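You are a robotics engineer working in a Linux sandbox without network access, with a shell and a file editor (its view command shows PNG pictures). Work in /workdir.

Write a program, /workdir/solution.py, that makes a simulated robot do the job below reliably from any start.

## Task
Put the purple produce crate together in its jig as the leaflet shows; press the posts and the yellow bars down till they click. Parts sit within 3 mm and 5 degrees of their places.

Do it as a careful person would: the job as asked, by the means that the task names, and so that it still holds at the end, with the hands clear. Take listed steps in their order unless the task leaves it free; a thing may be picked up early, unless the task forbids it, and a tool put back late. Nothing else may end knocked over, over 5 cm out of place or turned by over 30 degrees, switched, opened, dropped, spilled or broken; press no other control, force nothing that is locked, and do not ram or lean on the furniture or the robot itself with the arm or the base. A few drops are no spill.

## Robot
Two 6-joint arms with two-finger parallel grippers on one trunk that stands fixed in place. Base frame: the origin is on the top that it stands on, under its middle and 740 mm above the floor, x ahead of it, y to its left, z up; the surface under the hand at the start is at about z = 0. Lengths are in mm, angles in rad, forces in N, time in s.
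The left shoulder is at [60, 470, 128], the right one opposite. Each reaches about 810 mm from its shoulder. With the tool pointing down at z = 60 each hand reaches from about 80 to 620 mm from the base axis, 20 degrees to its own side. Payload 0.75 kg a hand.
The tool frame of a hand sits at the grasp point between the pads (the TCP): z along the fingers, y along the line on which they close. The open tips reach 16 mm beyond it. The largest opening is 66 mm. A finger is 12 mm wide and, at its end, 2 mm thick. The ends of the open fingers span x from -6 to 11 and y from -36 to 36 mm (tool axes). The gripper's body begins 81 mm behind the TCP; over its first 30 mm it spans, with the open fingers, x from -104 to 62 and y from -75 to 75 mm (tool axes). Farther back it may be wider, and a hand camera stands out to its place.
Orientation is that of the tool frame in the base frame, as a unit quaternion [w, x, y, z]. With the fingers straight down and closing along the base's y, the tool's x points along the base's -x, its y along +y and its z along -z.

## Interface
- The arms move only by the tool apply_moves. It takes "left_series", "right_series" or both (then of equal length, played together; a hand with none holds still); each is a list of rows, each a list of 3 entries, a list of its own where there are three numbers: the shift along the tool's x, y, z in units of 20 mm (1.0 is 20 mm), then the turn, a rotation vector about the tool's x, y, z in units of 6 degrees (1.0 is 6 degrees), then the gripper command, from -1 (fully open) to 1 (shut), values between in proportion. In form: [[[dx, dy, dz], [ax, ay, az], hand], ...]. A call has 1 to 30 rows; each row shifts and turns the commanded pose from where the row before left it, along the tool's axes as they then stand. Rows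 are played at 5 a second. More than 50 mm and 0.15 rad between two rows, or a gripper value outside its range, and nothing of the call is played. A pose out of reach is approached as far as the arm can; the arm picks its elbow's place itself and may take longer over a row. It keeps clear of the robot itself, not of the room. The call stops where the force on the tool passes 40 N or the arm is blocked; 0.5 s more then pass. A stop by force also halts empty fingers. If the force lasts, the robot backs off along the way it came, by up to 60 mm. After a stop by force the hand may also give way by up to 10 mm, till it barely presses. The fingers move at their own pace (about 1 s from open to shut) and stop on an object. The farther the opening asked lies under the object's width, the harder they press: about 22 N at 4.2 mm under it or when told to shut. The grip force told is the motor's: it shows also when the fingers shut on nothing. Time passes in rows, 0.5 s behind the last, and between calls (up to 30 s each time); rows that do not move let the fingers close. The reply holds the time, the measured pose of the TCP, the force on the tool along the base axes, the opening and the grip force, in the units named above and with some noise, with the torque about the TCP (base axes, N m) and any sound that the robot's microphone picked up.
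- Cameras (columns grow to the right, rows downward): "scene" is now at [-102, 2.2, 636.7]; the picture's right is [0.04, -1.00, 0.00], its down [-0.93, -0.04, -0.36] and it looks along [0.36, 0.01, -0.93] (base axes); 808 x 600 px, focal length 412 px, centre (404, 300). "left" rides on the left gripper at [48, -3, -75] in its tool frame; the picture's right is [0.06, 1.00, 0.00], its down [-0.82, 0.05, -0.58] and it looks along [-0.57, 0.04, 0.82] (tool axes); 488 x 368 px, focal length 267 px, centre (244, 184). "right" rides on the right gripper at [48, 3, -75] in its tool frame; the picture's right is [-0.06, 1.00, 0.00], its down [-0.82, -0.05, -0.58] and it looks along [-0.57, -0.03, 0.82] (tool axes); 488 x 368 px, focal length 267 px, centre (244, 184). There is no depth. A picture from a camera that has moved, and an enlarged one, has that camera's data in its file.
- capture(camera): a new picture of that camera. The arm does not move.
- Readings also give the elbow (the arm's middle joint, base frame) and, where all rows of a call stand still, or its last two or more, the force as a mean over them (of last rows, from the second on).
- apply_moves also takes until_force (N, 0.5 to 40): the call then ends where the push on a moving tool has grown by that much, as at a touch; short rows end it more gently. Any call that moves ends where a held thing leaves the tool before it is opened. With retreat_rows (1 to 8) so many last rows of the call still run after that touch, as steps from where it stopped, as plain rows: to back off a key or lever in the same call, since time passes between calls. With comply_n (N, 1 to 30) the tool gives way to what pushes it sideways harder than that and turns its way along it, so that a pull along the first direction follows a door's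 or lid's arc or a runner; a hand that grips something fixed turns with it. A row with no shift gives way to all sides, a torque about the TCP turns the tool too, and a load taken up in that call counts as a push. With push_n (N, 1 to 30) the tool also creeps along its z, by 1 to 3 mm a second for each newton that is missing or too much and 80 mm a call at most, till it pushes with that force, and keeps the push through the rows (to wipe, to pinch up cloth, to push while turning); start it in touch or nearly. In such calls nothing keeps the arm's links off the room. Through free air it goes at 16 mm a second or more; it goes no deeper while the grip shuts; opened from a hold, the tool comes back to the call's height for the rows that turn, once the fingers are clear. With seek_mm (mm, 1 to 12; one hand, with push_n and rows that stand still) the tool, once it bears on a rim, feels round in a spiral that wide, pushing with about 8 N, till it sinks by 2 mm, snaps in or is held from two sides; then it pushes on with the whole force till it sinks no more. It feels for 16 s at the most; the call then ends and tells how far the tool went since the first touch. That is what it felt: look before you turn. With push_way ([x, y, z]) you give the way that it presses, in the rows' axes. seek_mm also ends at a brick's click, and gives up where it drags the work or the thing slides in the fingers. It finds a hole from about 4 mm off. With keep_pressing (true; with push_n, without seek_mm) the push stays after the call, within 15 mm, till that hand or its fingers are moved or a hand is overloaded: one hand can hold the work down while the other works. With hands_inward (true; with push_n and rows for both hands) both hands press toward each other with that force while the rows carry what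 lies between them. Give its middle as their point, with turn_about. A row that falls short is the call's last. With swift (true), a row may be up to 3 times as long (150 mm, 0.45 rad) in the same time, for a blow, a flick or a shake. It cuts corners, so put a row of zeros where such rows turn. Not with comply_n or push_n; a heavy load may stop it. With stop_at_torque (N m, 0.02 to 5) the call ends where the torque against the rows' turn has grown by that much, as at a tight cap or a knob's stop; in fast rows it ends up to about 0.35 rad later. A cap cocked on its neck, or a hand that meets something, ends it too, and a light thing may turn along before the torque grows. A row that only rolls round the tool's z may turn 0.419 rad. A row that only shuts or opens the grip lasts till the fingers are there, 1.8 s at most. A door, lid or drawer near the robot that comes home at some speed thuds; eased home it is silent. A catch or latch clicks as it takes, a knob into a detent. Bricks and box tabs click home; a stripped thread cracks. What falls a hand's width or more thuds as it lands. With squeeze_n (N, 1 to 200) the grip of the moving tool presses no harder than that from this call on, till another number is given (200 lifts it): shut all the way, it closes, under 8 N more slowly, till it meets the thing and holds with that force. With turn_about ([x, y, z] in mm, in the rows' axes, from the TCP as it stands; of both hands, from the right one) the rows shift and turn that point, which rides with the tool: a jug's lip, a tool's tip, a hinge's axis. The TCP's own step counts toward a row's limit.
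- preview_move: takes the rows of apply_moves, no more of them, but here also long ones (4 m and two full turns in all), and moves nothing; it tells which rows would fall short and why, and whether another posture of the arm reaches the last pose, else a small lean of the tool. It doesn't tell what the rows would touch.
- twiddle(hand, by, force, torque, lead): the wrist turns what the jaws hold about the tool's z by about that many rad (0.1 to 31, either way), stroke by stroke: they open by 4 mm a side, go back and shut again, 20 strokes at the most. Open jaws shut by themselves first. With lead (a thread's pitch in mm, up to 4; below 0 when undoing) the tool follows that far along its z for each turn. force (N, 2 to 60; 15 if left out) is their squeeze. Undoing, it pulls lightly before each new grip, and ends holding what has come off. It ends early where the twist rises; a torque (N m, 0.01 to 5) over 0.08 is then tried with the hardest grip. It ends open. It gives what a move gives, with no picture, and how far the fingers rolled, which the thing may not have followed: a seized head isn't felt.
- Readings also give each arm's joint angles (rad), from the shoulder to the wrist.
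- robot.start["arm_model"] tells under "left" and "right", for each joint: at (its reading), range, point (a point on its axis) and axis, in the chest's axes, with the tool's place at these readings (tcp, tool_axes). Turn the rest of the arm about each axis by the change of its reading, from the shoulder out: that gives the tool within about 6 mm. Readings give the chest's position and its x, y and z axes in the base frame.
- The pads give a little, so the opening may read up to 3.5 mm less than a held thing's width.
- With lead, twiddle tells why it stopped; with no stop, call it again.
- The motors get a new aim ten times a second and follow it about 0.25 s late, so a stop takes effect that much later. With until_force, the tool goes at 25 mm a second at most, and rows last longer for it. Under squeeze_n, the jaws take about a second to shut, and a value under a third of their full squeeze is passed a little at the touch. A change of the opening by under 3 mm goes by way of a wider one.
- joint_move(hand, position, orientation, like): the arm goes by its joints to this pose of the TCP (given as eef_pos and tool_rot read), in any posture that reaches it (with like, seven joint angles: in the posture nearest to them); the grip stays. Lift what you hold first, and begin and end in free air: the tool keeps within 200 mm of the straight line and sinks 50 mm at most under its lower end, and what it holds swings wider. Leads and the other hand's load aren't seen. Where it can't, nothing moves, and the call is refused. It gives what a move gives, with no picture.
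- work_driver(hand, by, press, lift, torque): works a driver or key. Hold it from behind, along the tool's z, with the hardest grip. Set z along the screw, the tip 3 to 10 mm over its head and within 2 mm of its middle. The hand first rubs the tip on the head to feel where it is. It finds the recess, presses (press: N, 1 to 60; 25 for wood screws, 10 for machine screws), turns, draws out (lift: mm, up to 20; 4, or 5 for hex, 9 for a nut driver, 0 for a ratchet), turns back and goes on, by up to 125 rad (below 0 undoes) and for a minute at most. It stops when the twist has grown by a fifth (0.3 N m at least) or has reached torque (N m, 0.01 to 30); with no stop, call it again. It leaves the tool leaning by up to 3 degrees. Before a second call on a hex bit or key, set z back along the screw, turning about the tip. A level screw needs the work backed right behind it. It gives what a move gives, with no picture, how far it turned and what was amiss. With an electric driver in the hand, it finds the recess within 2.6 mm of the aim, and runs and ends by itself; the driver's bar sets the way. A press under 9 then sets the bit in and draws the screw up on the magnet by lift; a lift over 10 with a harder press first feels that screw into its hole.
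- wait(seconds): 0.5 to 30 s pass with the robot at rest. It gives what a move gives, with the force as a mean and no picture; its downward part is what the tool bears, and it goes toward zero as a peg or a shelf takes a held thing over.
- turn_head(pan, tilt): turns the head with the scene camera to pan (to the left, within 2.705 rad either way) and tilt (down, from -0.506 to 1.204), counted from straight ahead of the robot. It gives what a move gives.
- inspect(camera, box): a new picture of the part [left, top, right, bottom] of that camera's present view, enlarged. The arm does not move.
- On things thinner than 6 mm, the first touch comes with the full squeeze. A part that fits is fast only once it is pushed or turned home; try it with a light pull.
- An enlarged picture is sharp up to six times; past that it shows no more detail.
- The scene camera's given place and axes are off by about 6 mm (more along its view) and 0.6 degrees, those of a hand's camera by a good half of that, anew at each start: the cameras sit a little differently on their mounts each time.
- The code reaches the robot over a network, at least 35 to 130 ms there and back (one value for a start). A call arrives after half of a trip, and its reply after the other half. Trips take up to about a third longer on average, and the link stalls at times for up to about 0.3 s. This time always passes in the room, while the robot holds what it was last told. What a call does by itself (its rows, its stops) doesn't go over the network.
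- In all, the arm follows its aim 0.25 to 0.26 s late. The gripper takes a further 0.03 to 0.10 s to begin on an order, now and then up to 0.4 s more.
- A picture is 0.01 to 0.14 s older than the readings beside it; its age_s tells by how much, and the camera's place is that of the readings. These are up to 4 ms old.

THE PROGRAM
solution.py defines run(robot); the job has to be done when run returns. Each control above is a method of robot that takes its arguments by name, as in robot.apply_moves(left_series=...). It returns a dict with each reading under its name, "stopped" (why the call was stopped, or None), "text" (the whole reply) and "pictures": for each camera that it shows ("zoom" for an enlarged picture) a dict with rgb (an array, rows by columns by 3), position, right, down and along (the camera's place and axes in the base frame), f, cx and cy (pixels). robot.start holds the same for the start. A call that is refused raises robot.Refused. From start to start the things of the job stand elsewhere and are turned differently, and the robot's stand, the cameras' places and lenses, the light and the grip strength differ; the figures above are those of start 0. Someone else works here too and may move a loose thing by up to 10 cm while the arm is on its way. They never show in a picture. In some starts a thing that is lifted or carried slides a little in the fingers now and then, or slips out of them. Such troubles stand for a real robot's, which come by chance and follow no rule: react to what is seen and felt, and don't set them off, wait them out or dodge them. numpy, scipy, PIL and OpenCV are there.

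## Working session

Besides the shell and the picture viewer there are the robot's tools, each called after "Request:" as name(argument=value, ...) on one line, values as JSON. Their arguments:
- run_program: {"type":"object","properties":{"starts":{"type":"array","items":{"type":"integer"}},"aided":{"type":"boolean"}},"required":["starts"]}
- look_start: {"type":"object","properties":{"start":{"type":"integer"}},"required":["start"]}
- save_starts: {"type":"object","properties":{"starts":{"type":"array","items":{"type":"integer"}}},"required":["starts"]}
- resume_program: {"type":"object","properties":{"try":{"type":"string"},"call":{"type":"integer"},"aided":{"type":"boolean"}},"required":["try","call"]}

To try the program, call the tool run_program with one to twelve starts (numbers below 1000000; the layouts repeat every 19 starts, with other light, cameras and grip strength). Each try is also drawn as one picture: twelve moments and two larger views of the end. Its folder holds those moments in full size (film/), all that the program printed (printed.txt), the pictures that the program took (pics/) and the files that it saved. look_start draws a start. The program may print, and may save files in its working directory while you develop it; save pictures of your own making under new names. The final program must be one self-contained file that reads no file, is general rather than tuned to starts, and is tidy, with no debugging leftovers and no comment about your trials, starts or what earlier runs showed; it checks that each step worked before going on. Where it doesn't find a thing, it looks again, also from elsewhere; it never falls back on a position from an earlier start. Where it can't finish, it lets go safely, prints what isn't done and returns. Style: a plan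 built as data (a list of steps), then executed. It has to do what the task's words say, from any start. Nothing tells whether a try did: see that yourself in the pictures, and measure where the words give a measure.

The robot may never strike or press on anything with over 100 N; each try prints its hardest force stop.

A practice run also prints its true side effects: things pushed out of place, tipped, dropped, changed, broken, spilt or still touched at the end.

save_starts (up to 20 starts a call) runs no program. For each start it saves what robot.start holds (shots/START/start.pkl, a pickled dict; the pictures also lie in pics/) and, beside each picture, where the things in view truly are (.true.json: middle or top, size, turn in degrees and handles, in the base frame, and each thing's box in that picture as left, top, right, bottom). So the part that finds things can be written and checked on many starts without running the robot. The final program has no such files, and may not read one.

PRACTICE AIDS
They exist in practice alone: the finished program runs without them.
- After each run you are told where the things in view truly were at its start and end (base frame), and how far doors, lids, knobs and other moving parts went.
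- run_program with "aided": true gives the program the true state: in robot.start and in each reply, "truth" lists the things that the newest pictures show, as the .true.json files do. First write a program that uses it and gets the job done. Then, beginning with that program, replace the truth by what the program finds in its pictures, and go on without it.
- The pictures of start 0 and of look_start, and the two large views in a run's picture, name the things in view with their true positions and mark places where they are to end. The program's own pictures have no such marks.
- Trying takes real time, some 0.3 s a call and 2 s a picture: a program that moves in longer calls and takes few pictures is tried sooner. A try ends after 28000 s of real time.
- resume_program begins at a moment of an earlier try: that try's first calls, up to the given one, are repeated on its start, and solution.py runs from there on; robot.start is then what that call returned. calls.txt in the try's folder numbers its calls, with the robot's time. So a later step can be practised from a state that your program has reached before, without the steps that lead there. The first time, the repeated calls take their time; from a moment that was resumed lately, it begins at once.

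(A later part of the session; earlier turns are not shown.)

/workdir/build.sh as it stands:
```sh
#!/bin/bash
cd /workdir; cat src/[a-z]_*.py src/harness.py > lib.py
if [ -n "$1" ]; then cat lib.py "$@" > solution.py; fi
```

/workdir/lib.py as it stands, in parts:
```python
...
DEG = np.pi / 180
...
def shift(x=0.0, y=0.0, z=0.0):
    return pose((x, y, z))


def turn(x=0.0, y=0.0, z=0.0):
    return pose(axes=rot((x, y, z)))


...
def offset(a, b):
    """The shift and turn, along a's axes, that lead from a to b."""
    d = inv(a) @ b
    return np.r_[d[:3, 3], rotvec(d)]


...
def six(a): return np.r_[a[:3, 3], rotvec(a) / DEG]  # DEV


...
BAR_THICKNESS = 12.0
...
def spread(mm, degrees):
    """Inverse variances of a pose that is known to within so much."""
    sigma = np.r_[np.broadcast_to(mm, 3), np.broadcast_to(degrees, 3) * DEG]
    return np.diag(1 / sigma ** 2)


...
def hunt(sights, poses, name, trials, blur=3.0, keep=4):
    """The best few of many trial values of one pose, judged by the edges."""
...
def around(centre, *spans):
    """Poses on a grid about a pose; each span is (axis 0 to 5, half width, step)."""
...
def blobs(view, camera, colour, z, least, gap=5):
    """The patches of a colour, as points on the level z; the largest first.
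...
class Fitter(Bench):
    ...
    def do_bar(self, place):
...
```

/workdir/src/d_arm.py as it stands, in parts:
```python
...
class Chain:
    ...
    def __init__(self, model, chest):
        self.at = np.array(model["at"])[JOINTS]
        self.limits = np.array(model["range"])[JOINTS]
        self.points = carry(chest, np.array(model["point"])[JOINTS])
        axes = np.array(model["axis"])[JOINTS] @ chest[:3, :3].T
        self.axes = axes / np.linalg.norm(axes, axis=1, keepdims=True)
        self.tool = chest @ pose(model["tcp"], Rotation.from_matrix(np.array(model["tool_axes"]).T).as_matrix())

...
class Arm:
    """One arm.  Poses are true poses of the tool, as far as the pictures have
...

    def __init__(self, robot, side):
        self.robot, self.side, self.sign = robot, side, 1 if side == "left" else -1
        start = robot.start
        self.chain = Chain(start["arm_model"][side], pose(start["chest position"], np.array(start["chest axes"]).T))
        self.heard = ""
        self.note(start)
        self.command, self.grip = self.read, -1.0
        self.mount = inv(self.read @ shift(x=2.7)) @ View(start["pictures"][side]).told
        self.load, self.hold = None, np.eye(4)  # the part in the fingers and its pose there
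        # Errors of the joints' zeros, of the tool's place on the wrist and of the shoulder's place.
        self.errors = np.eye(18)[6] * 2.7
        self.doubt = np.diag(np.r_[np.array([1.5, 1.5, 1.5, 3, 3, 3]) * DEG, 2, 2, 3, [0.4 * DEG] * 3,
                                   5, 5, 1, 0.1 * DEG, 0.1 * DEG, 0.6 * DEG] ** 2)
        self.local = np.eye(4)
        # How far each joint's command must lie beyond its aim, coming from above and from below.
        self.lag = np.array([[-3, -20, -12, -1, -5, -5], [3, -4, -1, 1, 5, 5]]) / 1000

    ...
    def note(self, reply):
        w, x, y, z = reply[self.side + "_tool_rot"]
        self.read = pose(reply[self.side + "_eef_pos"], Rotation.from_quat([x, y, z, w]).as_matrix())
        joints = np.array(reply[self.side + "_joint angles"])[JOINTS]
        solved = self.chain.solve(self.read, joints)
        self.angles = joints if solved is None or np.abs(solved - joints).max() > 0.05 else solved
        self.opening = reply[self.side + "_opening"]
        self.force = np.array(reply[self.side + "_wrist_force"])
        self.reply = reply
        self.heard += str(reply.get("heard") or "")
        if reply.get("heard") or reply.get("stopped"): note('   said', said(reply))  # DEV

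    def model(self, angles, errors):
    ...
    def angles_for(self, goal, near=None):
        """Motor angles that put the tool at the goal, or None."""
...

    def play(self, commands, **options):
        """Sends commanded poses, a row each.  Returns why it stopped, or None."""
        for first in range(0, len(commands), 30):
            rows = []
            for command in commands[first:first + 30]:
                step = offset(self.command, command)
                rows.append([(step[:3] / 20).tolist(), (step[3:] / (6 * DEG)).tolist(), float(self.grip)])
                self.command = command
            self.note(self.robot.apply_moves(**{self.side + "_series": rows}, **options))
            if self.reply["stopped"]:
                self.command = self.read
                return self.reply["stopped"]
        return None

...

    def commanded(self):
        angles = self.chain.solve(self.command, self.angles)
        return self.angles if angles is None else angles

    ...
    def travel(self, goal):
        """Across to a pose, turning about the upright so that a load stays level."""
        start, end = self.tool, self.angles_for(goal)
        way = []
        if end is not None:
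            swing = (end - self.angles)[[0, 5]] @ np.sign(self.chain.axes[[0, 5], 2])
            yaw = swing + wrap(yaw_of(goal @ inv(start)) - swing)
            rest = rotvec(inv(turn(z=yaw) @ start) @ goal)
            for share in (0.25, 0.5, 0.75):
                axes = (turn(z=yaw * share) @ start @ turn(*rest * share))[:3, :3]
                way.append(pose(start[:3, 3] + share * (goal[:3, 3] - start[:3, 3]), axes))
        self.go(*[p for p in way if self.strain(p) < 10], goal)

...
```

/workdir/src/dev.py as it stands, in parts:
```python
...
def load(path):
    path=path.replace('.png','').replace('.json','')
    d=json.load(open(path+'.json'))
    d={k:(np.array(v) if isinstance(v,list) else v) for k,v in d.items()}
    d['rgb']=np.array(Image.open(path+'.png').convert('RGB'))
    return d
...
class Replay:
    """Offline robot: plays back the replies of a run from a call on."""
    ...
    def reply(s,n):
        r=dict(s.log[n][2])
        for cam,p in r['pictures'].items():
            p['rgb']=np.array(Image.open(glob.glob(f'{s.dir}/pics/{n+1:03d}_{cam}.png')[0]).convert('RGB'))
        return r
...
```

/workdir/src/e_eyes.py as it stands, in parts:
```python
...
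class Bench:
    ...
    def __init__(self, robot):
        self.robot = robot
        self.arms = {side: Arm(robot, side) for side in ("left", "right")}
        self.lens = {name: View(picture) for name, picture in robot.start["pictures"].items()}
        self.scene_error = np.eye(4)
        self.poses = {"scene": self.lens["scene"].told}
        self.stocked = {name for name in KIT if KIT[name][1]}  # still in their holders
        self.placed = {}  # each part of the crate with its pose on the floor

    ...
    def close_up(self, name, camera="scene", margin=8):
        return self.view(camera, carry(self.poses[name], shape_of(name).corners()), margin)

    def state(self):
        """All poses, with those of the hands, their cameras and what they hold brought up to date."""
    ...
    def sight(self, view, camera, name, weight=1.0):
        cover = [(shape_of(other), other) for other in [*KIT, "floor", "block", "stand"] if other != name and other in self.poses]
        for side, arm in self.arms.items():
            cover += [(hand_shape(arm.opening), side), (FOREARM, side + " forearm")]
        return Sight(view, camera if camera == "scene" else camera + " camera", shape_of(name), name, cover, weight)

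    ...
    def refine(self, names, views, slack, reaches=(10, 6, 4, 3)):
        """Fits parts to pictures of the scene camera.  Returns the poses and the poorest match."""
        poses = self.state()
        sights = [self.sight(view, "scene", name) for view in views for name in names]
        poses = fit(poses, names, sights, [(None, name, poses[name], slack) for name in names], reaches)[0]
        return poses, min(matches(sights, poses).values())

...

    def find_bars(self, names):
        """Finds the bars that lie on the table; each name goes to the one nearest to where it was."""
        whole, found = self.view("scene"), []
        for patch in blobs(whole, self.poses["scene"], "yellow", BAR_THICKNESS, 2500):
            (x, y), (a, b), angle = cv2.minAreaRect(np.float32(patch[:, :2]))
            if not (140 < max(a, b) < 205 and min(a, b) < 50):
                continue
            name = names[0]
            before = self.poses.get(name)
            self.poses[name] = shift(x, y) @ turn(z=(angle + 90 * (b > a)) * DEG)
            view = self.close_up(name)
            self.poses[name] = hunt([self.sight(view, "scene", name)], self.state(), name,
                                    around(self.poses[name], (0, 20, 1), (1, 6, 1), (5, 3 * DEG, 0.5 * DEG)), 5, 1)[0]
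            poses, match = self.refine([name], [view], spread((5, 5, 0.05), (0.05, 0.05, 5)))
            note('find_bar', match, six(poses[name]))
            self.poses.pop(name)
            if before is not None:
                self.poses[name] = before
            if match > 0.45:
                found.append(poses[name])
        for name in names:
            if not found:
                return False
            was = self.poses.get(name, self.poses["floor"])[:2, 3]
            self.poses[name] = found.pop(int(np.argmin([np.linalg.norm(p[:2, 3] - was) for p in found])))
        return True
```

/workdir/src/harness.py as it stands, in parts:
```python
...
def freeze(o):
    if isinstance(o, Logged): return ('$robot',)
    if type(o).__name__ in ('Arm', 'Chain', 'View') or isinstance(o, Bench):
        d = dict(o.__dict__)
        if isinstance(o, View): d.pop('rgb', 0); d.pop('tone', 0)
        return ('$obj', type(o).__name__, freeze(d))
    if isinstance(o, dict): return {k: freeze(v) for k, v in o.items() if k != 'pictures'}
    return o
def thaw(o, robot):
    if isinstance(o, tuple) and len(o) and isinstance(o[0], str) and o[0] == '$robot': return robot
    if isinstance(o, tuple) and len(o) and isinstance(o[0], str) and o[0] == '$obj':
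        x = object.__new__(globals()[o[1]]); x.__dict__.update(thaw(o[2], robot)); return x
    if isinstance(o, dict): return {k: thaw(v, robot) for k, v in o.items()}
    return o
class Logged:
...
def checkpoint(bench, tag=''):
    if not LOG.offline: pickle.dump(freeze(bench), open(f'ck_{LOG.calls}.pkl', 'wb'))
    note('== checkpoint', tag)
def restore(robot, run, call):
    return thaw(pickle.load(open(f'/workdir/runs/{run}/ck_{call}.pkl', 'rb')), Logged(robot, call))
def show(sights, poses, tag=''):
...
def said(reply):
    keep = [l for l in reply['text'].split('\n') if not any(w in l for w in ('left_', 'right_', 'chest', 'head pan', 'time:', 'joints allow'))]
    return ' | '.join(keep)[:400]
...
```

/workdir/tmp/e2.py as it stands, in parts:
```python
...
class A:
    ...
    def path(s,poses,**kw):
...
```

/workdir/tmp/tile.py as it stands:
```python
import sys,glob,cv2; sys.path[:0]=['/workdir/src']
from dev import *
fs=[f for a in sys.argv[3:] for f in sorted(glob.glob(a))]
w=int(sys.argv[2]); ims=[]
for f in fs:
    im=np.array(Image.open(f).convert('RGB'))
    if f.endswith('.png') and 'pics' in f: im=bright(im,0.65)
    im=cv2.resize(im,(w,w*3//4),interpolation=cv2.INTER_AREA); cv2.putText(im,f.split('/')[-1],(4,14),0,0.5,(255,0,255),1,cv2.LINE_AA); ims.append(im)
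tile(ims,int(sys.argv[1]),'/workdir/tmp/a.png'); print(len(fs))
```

```bash
cd /workdir; python3 - <<'E'
p='/workdir/src/d_arm.py'; s=open(p).read()
s=s.replace('''    def __init__(self, robot, side):
        self.robot, self.side, self.sign = robot, side, 1 if side == "left" else -1
''','''    def __init__(self, robot, side, both):
        self.robot, self.side, self.sign, self.both = robot, side, 1 if side == "left" else -1, both
''')
s=s.replace("self.command, self.grip = self.read, -1.0","self.command, self.adrift, self.grip = self.read, True, -1.0")
s=s.replace('''        self.heard += str(reply.get("heard") or "")
        if reply.get("heard") or reply.get("stopped"): note('   said', said(reply))  # DEV
''','')
a=s.index('    def play('); b=s.index('    def commanded(')
s=s[:a]+'''    def take_reply(self, reply):
        """Any stop makes the robot take both hands' measured poses as the commanded ones."""
        self.heard += str(reply.get("heard") or "") + " "
        if reply.get("heard") or reply.get("stopped"): note('   said', said(reply))  # DEV
        for arm in self.both.values():
            arm.note(reply)
            if reply["stopped"]:
                arm.command, arm.adrift = arm.read, True
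        return reply["stopped"]

    def play(self, commands, **options):
        """Sends commanded poses, a row each.  Returns why it stopped, or None."""
        for first in range(0, len(commands), 30):
            rows = []
            for command in commands[first:first + 30]:
                step = offset(self.command, command)
                rows.append([(step[:3] / 20).tolist(), (step[3:] / (6 * DEG)).tolist(), float(self.grip)])
                self.command = command
            stopped = self.take_reply(self.robot.apply_moves(**{self.side + "_series": rows}, **options))
            if stopped:
                return stopped
        return None

    def anchor(self):
        """Rows are relative; this tells the robot outright what the commanded pose is."""
        if self.adrift or np.abs(self.commanded() - self.angles).max() > 0.05:
            self.command, self.adrift = self.read, False
            self.take_reply(self.robot.joint_move(hand=self.side, position=self.reply[self.side + "_eef_pos"],
                                                  orientation=self.reply[self.side + "_tool_rot"],
                                                  like=self.reply[self.side + "_joint angles"]))

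'''+s[b:]
s=s.replace('''        start, end = self.tool, self.angles_for(goal)
        way = []''','''        self.anchor()
        start, end = self.tool, self.angles_for(goal)
        way = []''')
open(p,'w').write(s)
p='/workdir/src/e_eyes.py'; s=open(p).read()
s=s.replace('''        self.arms = {side: Arm(robot, side) for side in ("left", "right")}
''','''        self.arms = {}
        self.arms.update({side: Arm(robot, side, self.arms) for side in ("left", "right")})
''')
a=s.index('    def find_bars(')
s=s[:a]+'''    def find_bars(self, names):
        """Finds the bars that lie on the table; each name goes to the one nearest to where it was."""
        whole, found, name = self.view("scene"), [], names[0]
        before = {n: self.poses.pop(n, self.poses["floor"]) for n in names}
        for patch in blobs(whole, self.poses["scene"], "yellow", BAR_THICKNESS, 2500):
            (x, y), (a, b), angle = cv2.minAreaRect(np.float32(patch[:, :2]))
            if not (140 < max(a, b) < 205 and min(a, b) < 50):
                continue
            self.poses[name] = shift(x, y) @ turn(z=(angle + 90 * (b > a)) * DEG)
            view = self.close_up(name)
            self.poses[name] = hunt([self.sight(view, "scene", name)], self.state(), name,
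                                    around(self.poses[name], (0, 20, 1), (1, 6, 1), (5, 3 * DEG, 0.5 * DEG)), 5, 1)[0]
            poses, match = self.refine([name], [view], spread((5, 5, 0.05), (0.05, 0.05, 5)))
            note('find_bar', match, six(poses[name]))
            del self.poses[name]
            if match > 0.45:
                found.append(poses[name])
        for name in names[:len(found)]:
            self.poses[name] = found.pop(int(np.argmin([np.linalg.norm(p[:2, 3] - before[name][:2, 3]) for p in found])))
        return names[0] in self.poses
'''
open(p,'w').write(s)
p='/workdir/src/harness.py'; s=open(p).read()
s=s.replace("d = dict(o.__dict__)\n","d = dict(o.__dict__); d.pop('both', 0)\n")
s=s.replace('''    return thaw(pickle.load(open(f'/workdir/runs/{run}/ck_{call}.pkl', 'rb')), Logged(robot, call))''','''    b = thaw(pickle.load(open(f'/workdir/runs/{run}/ck_{call}.pkl', 'rb')), Logged(robot, call))
    for a in b.arms.values(): a.both, a.adrift = b.arms, getattr(a, 'adrift', True)
    if fresh:
        b.arms['left'].take_reply(b.robot.wait(seconds=0.5))
        for a in b.arms.values(): a.adrift = True; a.anchor()
    return b''').replace("def restore(robot, run, call):","def restore(robot, run, call, fresh=True):")
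open(p,'w').write(s)
E
cat > tmp/e8.py <<'E'
def run(robot):
    b=restore(robot,'010_start0',326)
    try:
        for y in (115,-115):
            b.do_bar(shift(0,y,94)); checkpoint(b)
    except Trouble as t: print(t); note('TROUBLE',t)
E
./build.sh tmp/e8.py; python3 -c "import solution"; head -3 runs/010_start0/calls.txt; tail -3 runs/010_start0/calls.txt
```

```text
1 0.8 s joint_move
2 3.2 s apply_moves
3 4.0 s joint_move
327 581.0 s capture
328 581.1 s inspect
329 581.7 s inspect
```

Request:
resume_program(try="010_start0", call=326)

```text
start 0: the program ran to its end; ended at 603 s after 16 calls; force stops 0; side effects: kd bar is still touched; picture: runs/011_start0/film.png
truly, at the start (base frame, mm): long crate wall middle [215.0, 388.0, 55.0], turned 13.0 degrees; long crate wall middle [224.0, 345.0, 55.0], turned 13.0 degrees; short crate wall middle [234.0, 302.0, 55.0], turned 13.0 degrees; short crate wall middle [243.0, 259.0, 55.0], turned 13.0 degrees; corner post middle [258.0, -189.0, 67.0], turned -76.0 degrees; corner post middle [319.0, -175.0, 67.0], turned -76.0 degrees; corner post middle [273.0, -250.0, 67.0], turned -76.0 degrees; corner post middle [333.0, -235.0, 67.0], turned -76.0 degrees; stacking bar middle [22.0, -153.0, 10.0], turned -15.0 degrees; stacking bar middle [122.0, -308.0, 10.0], turned 13.0 degrees; leaflet middle [507.0, 56.0, 133.0], turned -86.0 degrees; wall stand middle [229.0, 326.0, 15.0], turned -77.0 degrees; post block middle [296.0, -212.0, 10.0], turned -76.0 degrees; crate floor middle [199.0, 0.0, 14.0], turned -90.0 degrees
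truly, at the end (base frame, mm): long crate wall middle [274.0, 0.0, 71.0], turned 90.0 degrees; long crate wall middle [125.0, 0.0, 71.0], turned -90.0 degrees; short crate wall middle [199.0, -114.0, 71.0], turned 0.0 degrees; short crate wall middle [198.0, 116.0, 71.0], turned 0.0 degrees; corner post middle [124.0, 116.0, 71.0], turned 0.0 degrees; corner post middle [274.0, 116.0, 71.0], turned -91.0 degrees; corner post middle [274.0, -114.0, 71.0], turned -90.0 degrees; corner post middle [124.0, -114.0, 71.0], turned 179.0 degrees; stacking bar middle [19.0, -147.0, 21.0], turned -15.0 degrees; stacking bar middle [122.0, -308.0, 10.0], turned 13.0 degrees; crate floor middle [199.0, 1.0, 14.0], turned -90.0 degrees; wall stand middle [230.0, 321.0, 15.0], turned -77.0 degrees; post block middle [295.0, -212.0, 10.0], turned -76.0 degrees
bar 1 slipped out
```

```bash
cd /workdir; cat runs/011*/log.txt | cut -c1-250
```

```text
[331 582s] find_bar 0.68 [ 119.68 -309.13   -0.      0.     -0.01  102.98]
[332 582s] find_bar 0.61 [  18.46 -154.67   -0.     -0.     -0.     75.56]
[332 582s] choose bar 1 [(0, 0), (0, 15), (0, -15), (15, 0), (15, 15), (15, -15), (-15, 0), (-15, 15), (-15, -15)] [0.2, 1.05, 0.66, 1.95, 1.27, 0.98, 0.48, 1.56, 1.05]
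[335 591s] aim_at bar 1 {'bar 1': 0.83} tool [-0.02 -0.9  -0.48  0.06 -0.05  0.01] part [-0.03  0.13 -0.02 -0.04  0.06  0.07]
[336 593s]    glide [-0.76  5.78  8.3 ] [1.21 2.7  0.48] [1 1 1 8 0 1] [ 4.17 -7.24 -3.47 -0.82 -5.21  6.13] [ 0.8 -3.2  0.6]
[337 595s]    glide [-2.29  2.27  2.64] [0.56 0.78 2.15] [0 1 1 8 0 0] [ -9.14  -2.63  -1.13   4.48  -2.51 -13.5 ] [-1.3  0.3  2. ]
[338 595s] aim_at bar 1 {'bar 1': 0.85} tool [ 0.42 -0.1  -0.5   0.    0.02  0.01] part [ 0.06  0.   -0.02  0.01 -0.03  0.06]
[339 597s]    settle [0.09 4.32 1.25] [-0.4   0.65  0.68] [1 1 1 1 0 1] [ 6.69 -2.44 -1.27 -3.64 -2.45 11.12]
[340 599s]    settle [0.03 0.67 0.8 ] [0.08 0.02 0.25] [1 1 1 1 0 1] [ 5.82 -1.93 -3.84  2.16  1.28  5.6 ]
[341 601s] gripped bar 1 27.1 miss [1.07 0.71 1.89 0.27 0.31 0.25]
[342 603s]    glide [-6.18  3.81 -0.89] [0.02 1.03 0.26] [8 0 0 8 1 8] [  3.57 -24.5  -13.35  -3.63   0.89   1.98] [-0.5 -0.6 -4. ]
[342 603s] TROUBLE bar 1 slipped out
```

```bash
cd /workdir; python3 - <<'E'
import sys; sys.path[:0]=['/workdir','/workdir/src']
from dev import *; from lib import *
r=Replay('011_start0',326)
for n in (340,341,342): x=r.log[n][2]; print(x['right_eef_pos'],x['right_opening'],x['right_finger_force'],said(x))
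E
cd runs/011_start0; python3 /workdir/tmp/tile.py 2 700 'show/033[58]*' 'film/11*'; ls film
```

```text
[22.7, -153.5, 19.9] 54.2 0.0 
[22.4, -154.5, 18.8] 27.1 22.1 
[19.9, -147.8, 47.8] 13.2 21.8 
3
00_325s.png
01_342s.png
02_361s.png
03_382s.png
04_404s.png
05_429s.png
06_478s.png
07_505s.png
08_533s.png
09_562s.png
10_583s.png
11_603s.png
```

View /workdir/runs/011_start0/film.png

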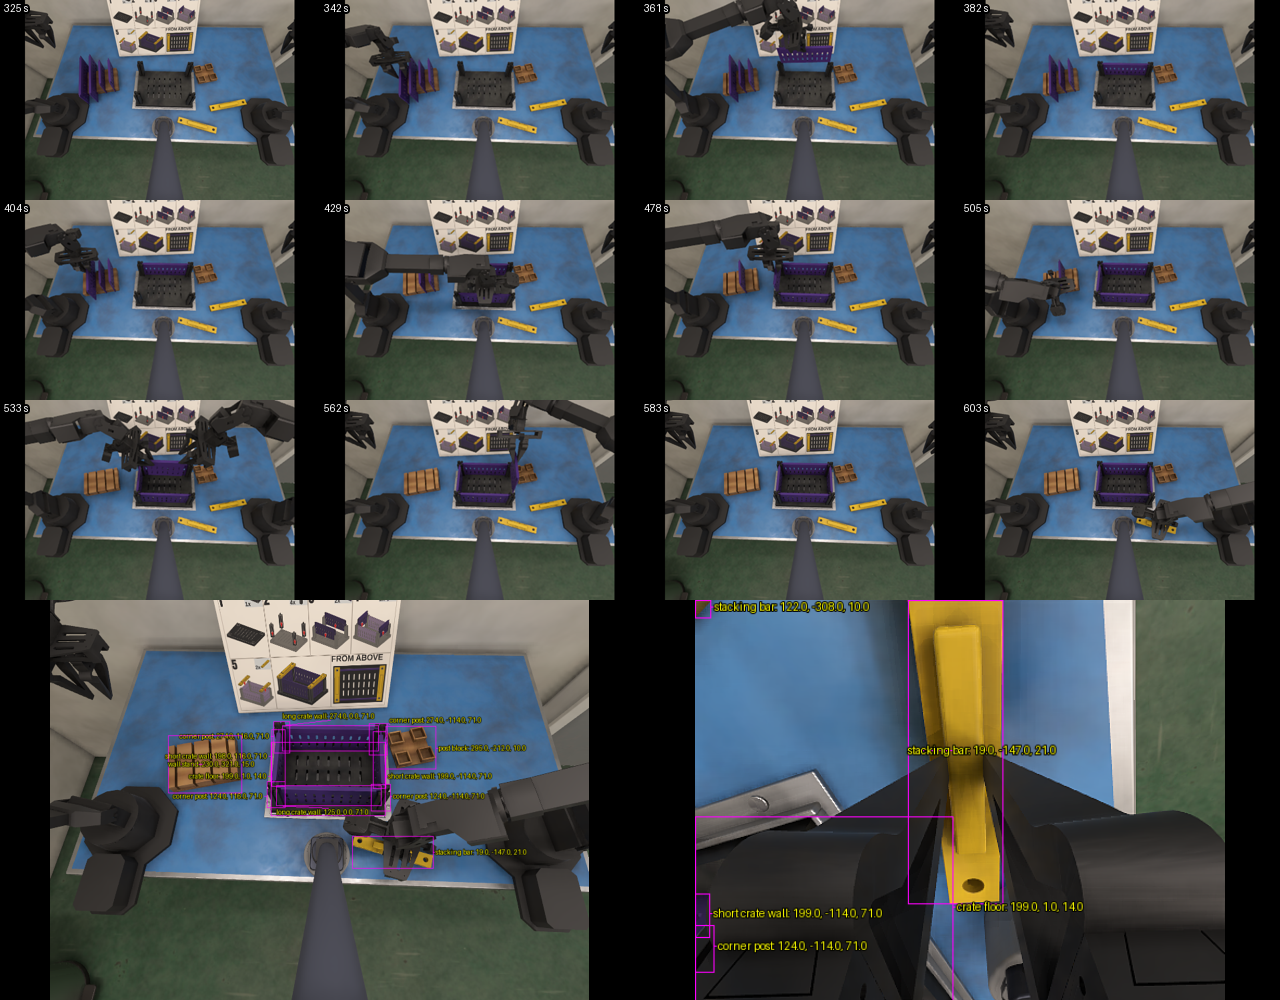

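```bash
cd /workdir; cat > tmp/e8.py <<'E'
def run(robot):
    b=restore(robot,'010_start0',326)
    for a in b.arms.values(): a.lag=np.array([[-3, -20, -12, -1, -5, -5], [3, -4, -1, 1, 5, 5]]) / 1000
    try:
        for y in (115,-115):
            b.do_bar(shift(0,y,94)); checkpoint(b)
    except Trouble as t: print(t); note('TROUBLE',t)
E
./build.sh tmp/e8.py
```

```text
(no output)
```

Request:
resume_program(try="010_start0", call=326)

```text
start 0: the program ran to its end; ended at 683 s after 67 calls; force stops 0; side effects: kd bar is still touched; picture: runs/012_start0/film.png
truly, at the start (base frame, mm): long crate wall middle [215.0, 388.0, 55.0], turned 13.0 degrees; long crate wall middle [224.0, 345.0, 55.0], turned 13.0 degrees; short crate wall middle [234.0, 302.0, 55.0], turned 13.0 degrees; short crate wall middle [243.0, 259.0, 55.0], turned 13.0 degrees; corner post middle [258.0, -189.0, 67.0], turned -76.0 degrees; corner post middle [319.0, -175.0, 67.0], turned -76.0 degrees; corner post middle [273.0, -250.0, 67.0], turned -76.0 degrees; corner post middle [333.0, -235.0, 67.0], turned -76.0 degrees; stacking bar middle [22.0, -153.0, 10.0], turned -15.0 degrees; stacking bar middle [122.0, -308.0, 10.0], turned 13.0 degrees; leaflet middle [507.0, 56.0, 133.0], turned -86.0 degrees; wall stand middle [229.0, 326.0, 15.0], turned -77.0 degrees; post block middle [296.0, -212.0, 10.0], turned -76.0 degrees; crate floor middle [199.0, 0.0, 14.0], turned -90.0 degrees
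truly, at the end (base frame, mm): long crate wall middle [274.0, 1.0, 71.0], turned 90.0 degrees; long crate wall middle [125.0, 2.0, 71.0], turned -90.0 degrees; short crate wall middle [199.0, -113.0, 71.0], turned 0.0 degrees; short crate wall middle [199.0, 116.0, 71.0], turned 0.0 degrees; corner post middle [124.0, 116.0, 71.0], turned 0.0 degrees; corner post middle [274.0, 116.0, 71.0], turned -91.0 degrees; corner post middle [274.0, -114.0, 71.0], turned -90.0 degrees; corner post middle [124.0, -114.0, 71.0], turned 179.0 degrees; stacking bar middle [200.0, 178.0, 12.0], turned 92.0 degrees; stacking bar middle [194.0, -127.0, 142.0], turned -83.0 degrees; crate floor middle [199.0, 1.0, 14.0], turned -90.0 degrees; post block middle [295.0, -212.0, 10.0], turned -76.0 degrees; wall stand middle [230.0, 321.0, 15.0], turned -77.0 degrees; leaflet middle [507.0, 56.0, 133.0], turned -86.0 degrees
bar 2 is not seen in the hand
```

```bash
cd /workdir; cat runs/012*/log.txt | cut -c1-250
```

```text
[331 582s] find_bar 0.68 [ 119.68 -309.13   -0.      0.     -0.01  102.98]
[332 582s] find_bar 0.61 [  18.46 -154.67   -0.     -0.     -0.     75.56]
[332 582s] choose bar 1 [(0, 0), (0, 15), (0, -15), (15, 0), (15, 15), (15, -15), (-15, 0), (-15, 15), (-15, -15)] [0.2, 1.05, 0.66, 1.95, 1.27, 0.98, 0.48, 1.56, 1.05]
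[335 591s] aim_at bar 1 {'bar 1': 0.84} tool [-0.13 -0.89 -0.39  0.05 -0.07  0.01] part [-0.04  0.13 -0.02 -0.07  0.07  0.04]
[336 593s]    glide [-1.29  0.05 -0.94] [ 0.04  0.06 -0.21] [1 1 1 8 0 8] [  4.08  -6.52   5.96   0.3  -10.69   6.77] [ 0.6 -0.3  1.7]
[337 595s]    glide [ 0.85  0.68 -0.98] [ 0.02 -0.07  0.15] [8 1 1 8 0 8] [ 0.64 -0.9   0.66  1.46 -9.32 -0.05] [0.8 1.  2.8]
[338 595s] aim_at bar 1 {'bar 1': 0.83} tool [ 0.45  0.   -0.32  0.01  0.03  0.01] part [ 0.06 -0.01 -0.01  0.03 -0.04  0.03]
[339 597s]    settle [-0.52 -0.97  0.18] [ 0.12 -0.24 -0.23] [1 1 1 1 0 1] [ 4.73 -2.18 -0.42  5.63 -4.32  7.21]
[340 598s] gripped bar 1 26.9 miss [ 0.33 -0.57  0.58 -0.11 -0.13  0.18]
[341 601s]    glide [3.08 0.16 0.86] [0.31 0.42 0.04] [8 0 0 8 1 8] [ -0.01 -18.82 -17.25   2.76   0.35  -3.31] [ 1.1  0.2 -4.1]
[345 606s] measure bar 1 {'floor': 0.8, 'post 1': 0.8, 'post 2': 0.89, 'post 3': 0.78, 'post 4': 0.8, 'long wall 2': 0.69, 'long wall 1': 0.71, 'short wall 2': 0.76, 'short wall 1': 0.75, 'bar 1': 0.85} 
      at [-0.88 -3.11 19.02 -1.63  0.12  0.51] hold [-0.24 -0.15 -0.08 -0.12 -0.19 -0.07] tool [-0.87  0.39  0.15 -0.   -0.16  0.15] floor [-0.77  0.04  0.01]
[346 608s]    settle [0.52 0.63 3.45] [0.14 0.36 0.18] [1 1 1 1 0 1] [ 5.35 -8.96 -0.76 -1.14 -2.33  4.85]
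[347 610s]    settle [ 0.5  -1.33  2.82] [0.36 0.02 0.18] [1 1 1 1 0 1] [ 4.19 -7.7  -8.76  2.   -0.46  1.31]
[348 612s]    glide [ 0.22  0.57 -0.97] [0.14 0.14 0.05] [8 8 1 8 0 0] [  4.06 -11.44   4.76   0.43 -10.5   -5.86] [-0.1 -0.4  2.2]
[350 615s]    glide [ 0.5  -0.27  1.55] [ 0.46  0.33 -0.05] [8 0 0 8 1 8] [  4.08 -25.65  -9.61  -0.88  -5.54  -4.83] [-0.7 -3.  -3.1]
[353 620s] resting 0.81 [-0.97 -0.29 -0.   -0.    0.01  0.21]
[353 620s] choose bar 1 [(0, 0), (0, 15), (0, -15), (15, 0), (15, 15), (15, -15), (-15, 0), (-15, 15), (-15, -15)] [0.15, 0.4, 0.35, 0.5, 0.76, 0.71, 0.45, 0.77, 0.72]
[356 626s] aim_at bar 1 {'bar 1': 0.79} tool [-0.12  0.19 -0.04 -0.02  0.   -0.06] part [-0.02 -0.04 -0.    0.   -0.03 -0.22]
[357 627s]    glide [-1.58  0.6   2.89] [-0.31 -0.01 -0.26] [8 0 1 8 0 8] [  4.37 -23.5   -4.91   2.07  -2.71   3.12] [ 3.  -4.9  0.9]
[358 630s]    glide [-0.58 -1.7  -4.94] [ 0.51 -0.19 -0.06] [8 8 1 8 0 8] [  4.24 -21.25   9.88   2.59  -9.48   1.91] [ 2.2 -3.8  2.9]
[359 630s] aim_at bar 1 {'bar 1': 0.8} tool [ 0.29  0.26 -0.13 -0.03  0.02  0.02] part [ 0.06 -0.05 -0.   -0.03 -0.02  0.09]
[360 632s]    settle [-0.35  1.37  4.95] [-0.48  0.04  0.04] [1 1 1 1 0 1] [ 3.81 -7.88 -6.77  2.78 -0.82  6.27]
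[361 634s]    settle [-1.61 -0.76  0.33] [ 0.32 -0.15  0.01] [1 1 1 1 0 1] [ 5.95 -6.79 -4.67  2.96  4.63  8.37]
[362 635s] gripped bar 1 27.2 miss [-0.63  0.06  2.26 -0.14  0.06  0.01]
[363 638s]    glide [1.42 1.43 6.25] [-0.92  0.28 -0.24] [8 0 0 8 1 8] [  2.98 -28.72 -21.58   2.19   4.81   1.27] [-0.6  2.  -3.8]
[367 640s] measure bar 1 {'floor': 0.82, 'post 1': 0.0, 'post 2': 0.91, 'post 3': 0.0, 'post 4': 0.0, 'long wall 2': 0.77, 'long wall 1': 0.83, 'short wall 2': 0.91, 'short wall 1': 0.0, 'bar 1': 0.83} 
      at [-2.43 -1.43 16.3   1.43  0.34  0.17] hold [ 0.26  0.06 -0.76  0.33 -0.35 -0.05] tool [ 0.06  0.64 -0.15  0.29 -0.02  0.04] floor [-0.02 -0.03  0.01]
[368 643s]    settle [ 0.36 -0.69  0.23] [ 0.13  0.21 -0.02] [1 1 1 1 0 1] [ 5.65 -8.09 -3.33 -1.84  2.08  8.76]
[368 643s] == checkpoint bar over pins
[369 646s]    glide [ 0.17  0.16 -1.12] [0.16 0.03 0.07] [8 1 1 0 0 8] [ 6.23 -4.6  -3.82 -2.62  1.19 10.94] [ 0.8 -0.8  2.1]
[369 646s] bar on [-0.17  0.12  4.12 -0.16  0.03 -0.07]  
[370 648s]    said heard: snap
[370 648s] bar pressed [ 0.36  0.11  0.49 -1.   -0.48 -0.05]  snap  [-0.3  3.6 19.7]
[372 652s]    glide [ 2.59  0.99 15.44] [-0.24  0.27 -0.32] [8 0 0 8 1 8] [ -1.49 -35.44 -56.66  -1.31  49.36  -2.02] [-1.1  0.7 -3.9]
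[375 656s]    said heard: pop, thud
[376 656s] inspect bar 1 {'floor': 0.87, 'post 1': 0.65, 'post 2': 0.94, 'post 3': 0.0, 'post 4': 0.0, 'long wall 2': 0.8, 'long wall 1': 0.86, 'short wall 2': 0.79, 'short wall 1': 0.0, 'bar 1': 0.23} [ 0.19  0.5   0.25 -0.49  0.6   0.11]
[376 656s] == checkpoint 
[378 656s] find_bar 0.68 [ 119.68 -309.13   -0.      0.     -0.01  102.98]
[379 656s] find_bar 0.19 [195.2  182.62  -0.     0.    -0.     4.55]
[379 656s] choose bar 2 [(0, 0), (0, 15), (0, -15), (15, 0), (15, 15), (15, -15), (-15, 0), (-15, 15), (-15, -15)] [1.07, 0.32, 2.01, 0.81, 0.68, 2.23, 1.58, 0.69, 2.57]
[382 665s] aim_at bar 2 {'bar 2': 0.8} tool [ 0.45  0.48 -0.07 -0.03  0.09 -0.  ] part [ 0.08 -0.09 -0.01  0.07 -0.06  0.  ]
[383 667s]    glide [-1.85 -1.35 -3.41] [ 0.3  -0.67  0.09] [0 1 1 8 0 1] [-2.5  -0.36  3.18  0.13 -3.66  4.14] [-0.9  0.4  2.3]
[384 669s]    glide [-1.45 -1.54 -0.4 ] [ 0.18 -0.69 -0.05] [8 1 1 0 0 1] [ 2.8  -0.69 -0.99 -1.69  7.23 10.51] [0.1 1.2 1.9]
[385 669s] aim_at bar 2 {'bar 2': 0.78} tool [ 0.59 -0.45 -0.54  0.04  0.01 -0.03] part [ 0.07  0.08 -0.02  0.05  0.03 -0.1 ]
[386 671s]    settle [ 0.5  -1.32 -1.11] [-0.01 -0.17 -0.12] [1 1 1 0 0 1] [11.51  2.5   0.56 -1.44 -0.62 16.6 ]
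[387 674s]    settle [0.56 0.85 0.25] [-0.07  0.13  0.03] [1 1 1 0 0 1] [ 7.4   1.54 -1.53 -2.32 -1.39 11.64]
[388 675s] gripped bar 2 27.0 miss [ 0.86  1.23  0.33 -0.04  0.38  0.2 ]
[389 677s]    glide [-1.95  0.1  -0.24] [ 0.1  -0.67  0.28] [8 0 0 1 1 0] [  3.34 -20.07 -12.97  -2.28   8.28  -9.11] [ 0.8 -2.2 -7.2]
[393 683s] measure bar 2 {'floor': 0.81, 'post 1': 0.0, 'post 2': 0.0, 'post 3': 0.47, 'post 4': 0.86, 'long wall 2': 0.8, 'long wall 1': 0.78, 'short wall 2': 0.0, 'short wall 1': 0.73, 'bar 1': 0.0, 'bar 2': 0.22} 
      at [ -3.34 -12.22  17.86  -3.58  -0.02   1.42] hold [ 0.28  0.17  0.08 -0.76 -0.6  -0.34] tool [ 0.07  0.23  0.05  0.11 -0.04  0.03] floor [ 0.56  0.79 -0.04]
[393 683s] TROUBLE bar 2 is not seen in the hand
```

```bash
cd /workdir; python3 - <<'E'
import sys; sys.path[:0]=['/workdir','/workdir/src']
from dev import *; from lib import *
r=Replay('012_start0',326)
for n in range(368,392):
    name,k,x=r.log[n]
    if 'time' in x and name=='apply_moves':
        s='left' if 'left_series' in k else 'right'
        print(n,s,x['time'],x[s+'_eef_pos'],x[s+'_tool_rot'],x[s+'_opening'],x[s+'_finger_force'],x[s+'_wrist_force'],said(x))
E
cd runs/012_start0; python3 /workdir/tmp/tile.py 2 700 'show/0367*' 'show/0376*' 'show/0393*' 'film/10*'; ls film
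```

```text
368 left 643.2 [198.6, 119.0, 155.9] [-0.045, 0.018, 0.999, -0.014] 27.2 22.5 [1.9, 0.1, 0.8] 
369 left 645.6 [198.9, 119.8, 142.2] [-0.043, 0.017, 0.999, -0.014] 27.2 21.5 [0.8, -0.8, 2.1] 
370 left 648.5 [199.4, 120.1, 138.5] [-0.038, 0.016, 0.999, -0.021] 27.1 22.0 [-0.3, 3.6, 19.7] heard: snap
371 left 649.5 [198.5, 119.9, 127.4] [-0.04, 0.015, 0.999, -0.014] 46.3 0.1 [0.2, -1.2, 2.7] 
372 left 651.6 [195.6, 120.8, 142.0] [-0.043, 0.014, 0.999, -0.012] 46.3 0.1 [-1.1, 0.7, -3.9] 
373 left 652.3 [192.8, 124.5, 158.5] [-0.052, 0.018, 0.998, 0.004] 46.3 0.0 [0.3, -0.1, -3.8] 
375 left 656.4 [251.6, 420.2, 254.3] [-0.028, 0.035, 0.998, -0.036] 46.3 0.0 [-0.9, -1.5, -3.7] heard: pop, thud
380 right 662.7 [117.0, -306.0, 182.1] [0.099, 0.767, -0.628, 0.087] 53.7 0.1 [0.2, 0.1, 2.2] 
381 right 664.9 [118.1, -306.0, 78.3] [0.098, 0.768, -0.626, 0.093] 53.7 0.0 [-0.1, 1.6, 2.2] 
383 right 666.8 [120.3, -301.5, 64.9] [0.09, 0.766, -0.63, 0.088] 53.7 0.0 [-0.9, 0.4, 2.3] 
384 right 669.1 [121.4, -302.4, 19.5] [0.09, 0.765, -0.631, 0.089] 53.7 0.1 [0.1, 1.2, 1.9] 
386 right 671.4 [120.9, -303.7, 20.0] [0.095, 0.764, -0.631, 0.091] 53.7 0.0 [0.8, 0.0, 1.5] 
387 right 673.6 [118.9, -304.6, 18.7] [0.097, 0.763, -0.632, 0.093] 53.7 0.1 [0.7, 1.3, 1.1] 
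388 right 674.8 [118.6, -305.0, 18.7] [0.098, 0.762, -0.633, 0.095] 27.0 21.6 [0.6, 2.9, 3.7] 
389 right 677.1 [117.7, -303.2, 46.5] [0.094, 0.762, -0.634, 0.09] 27.0 21.7 [0.8, -2.2, -7.2] 
390 right 679.1 [116.2, -308.7, 159.1] [0.108, 0.766, -0.626, 0.095] 27.3 22.4 [0.1, -0.5, -3.8] 
391 right 683.1 [201.3, -128.7, 157.3] [-0.156, -0.003, 0.988, -0.021] 28.8 22.1 [-4.7, -13.5, -1.6] 
6
00_580s.png
01_580s.png
02_583s.png
03_583s.png
04_615s.png
05_615s.png
06_649s.png
07_649s.png
08_657s.png
09_657s.png
10_683s.png
11_683s.png
```

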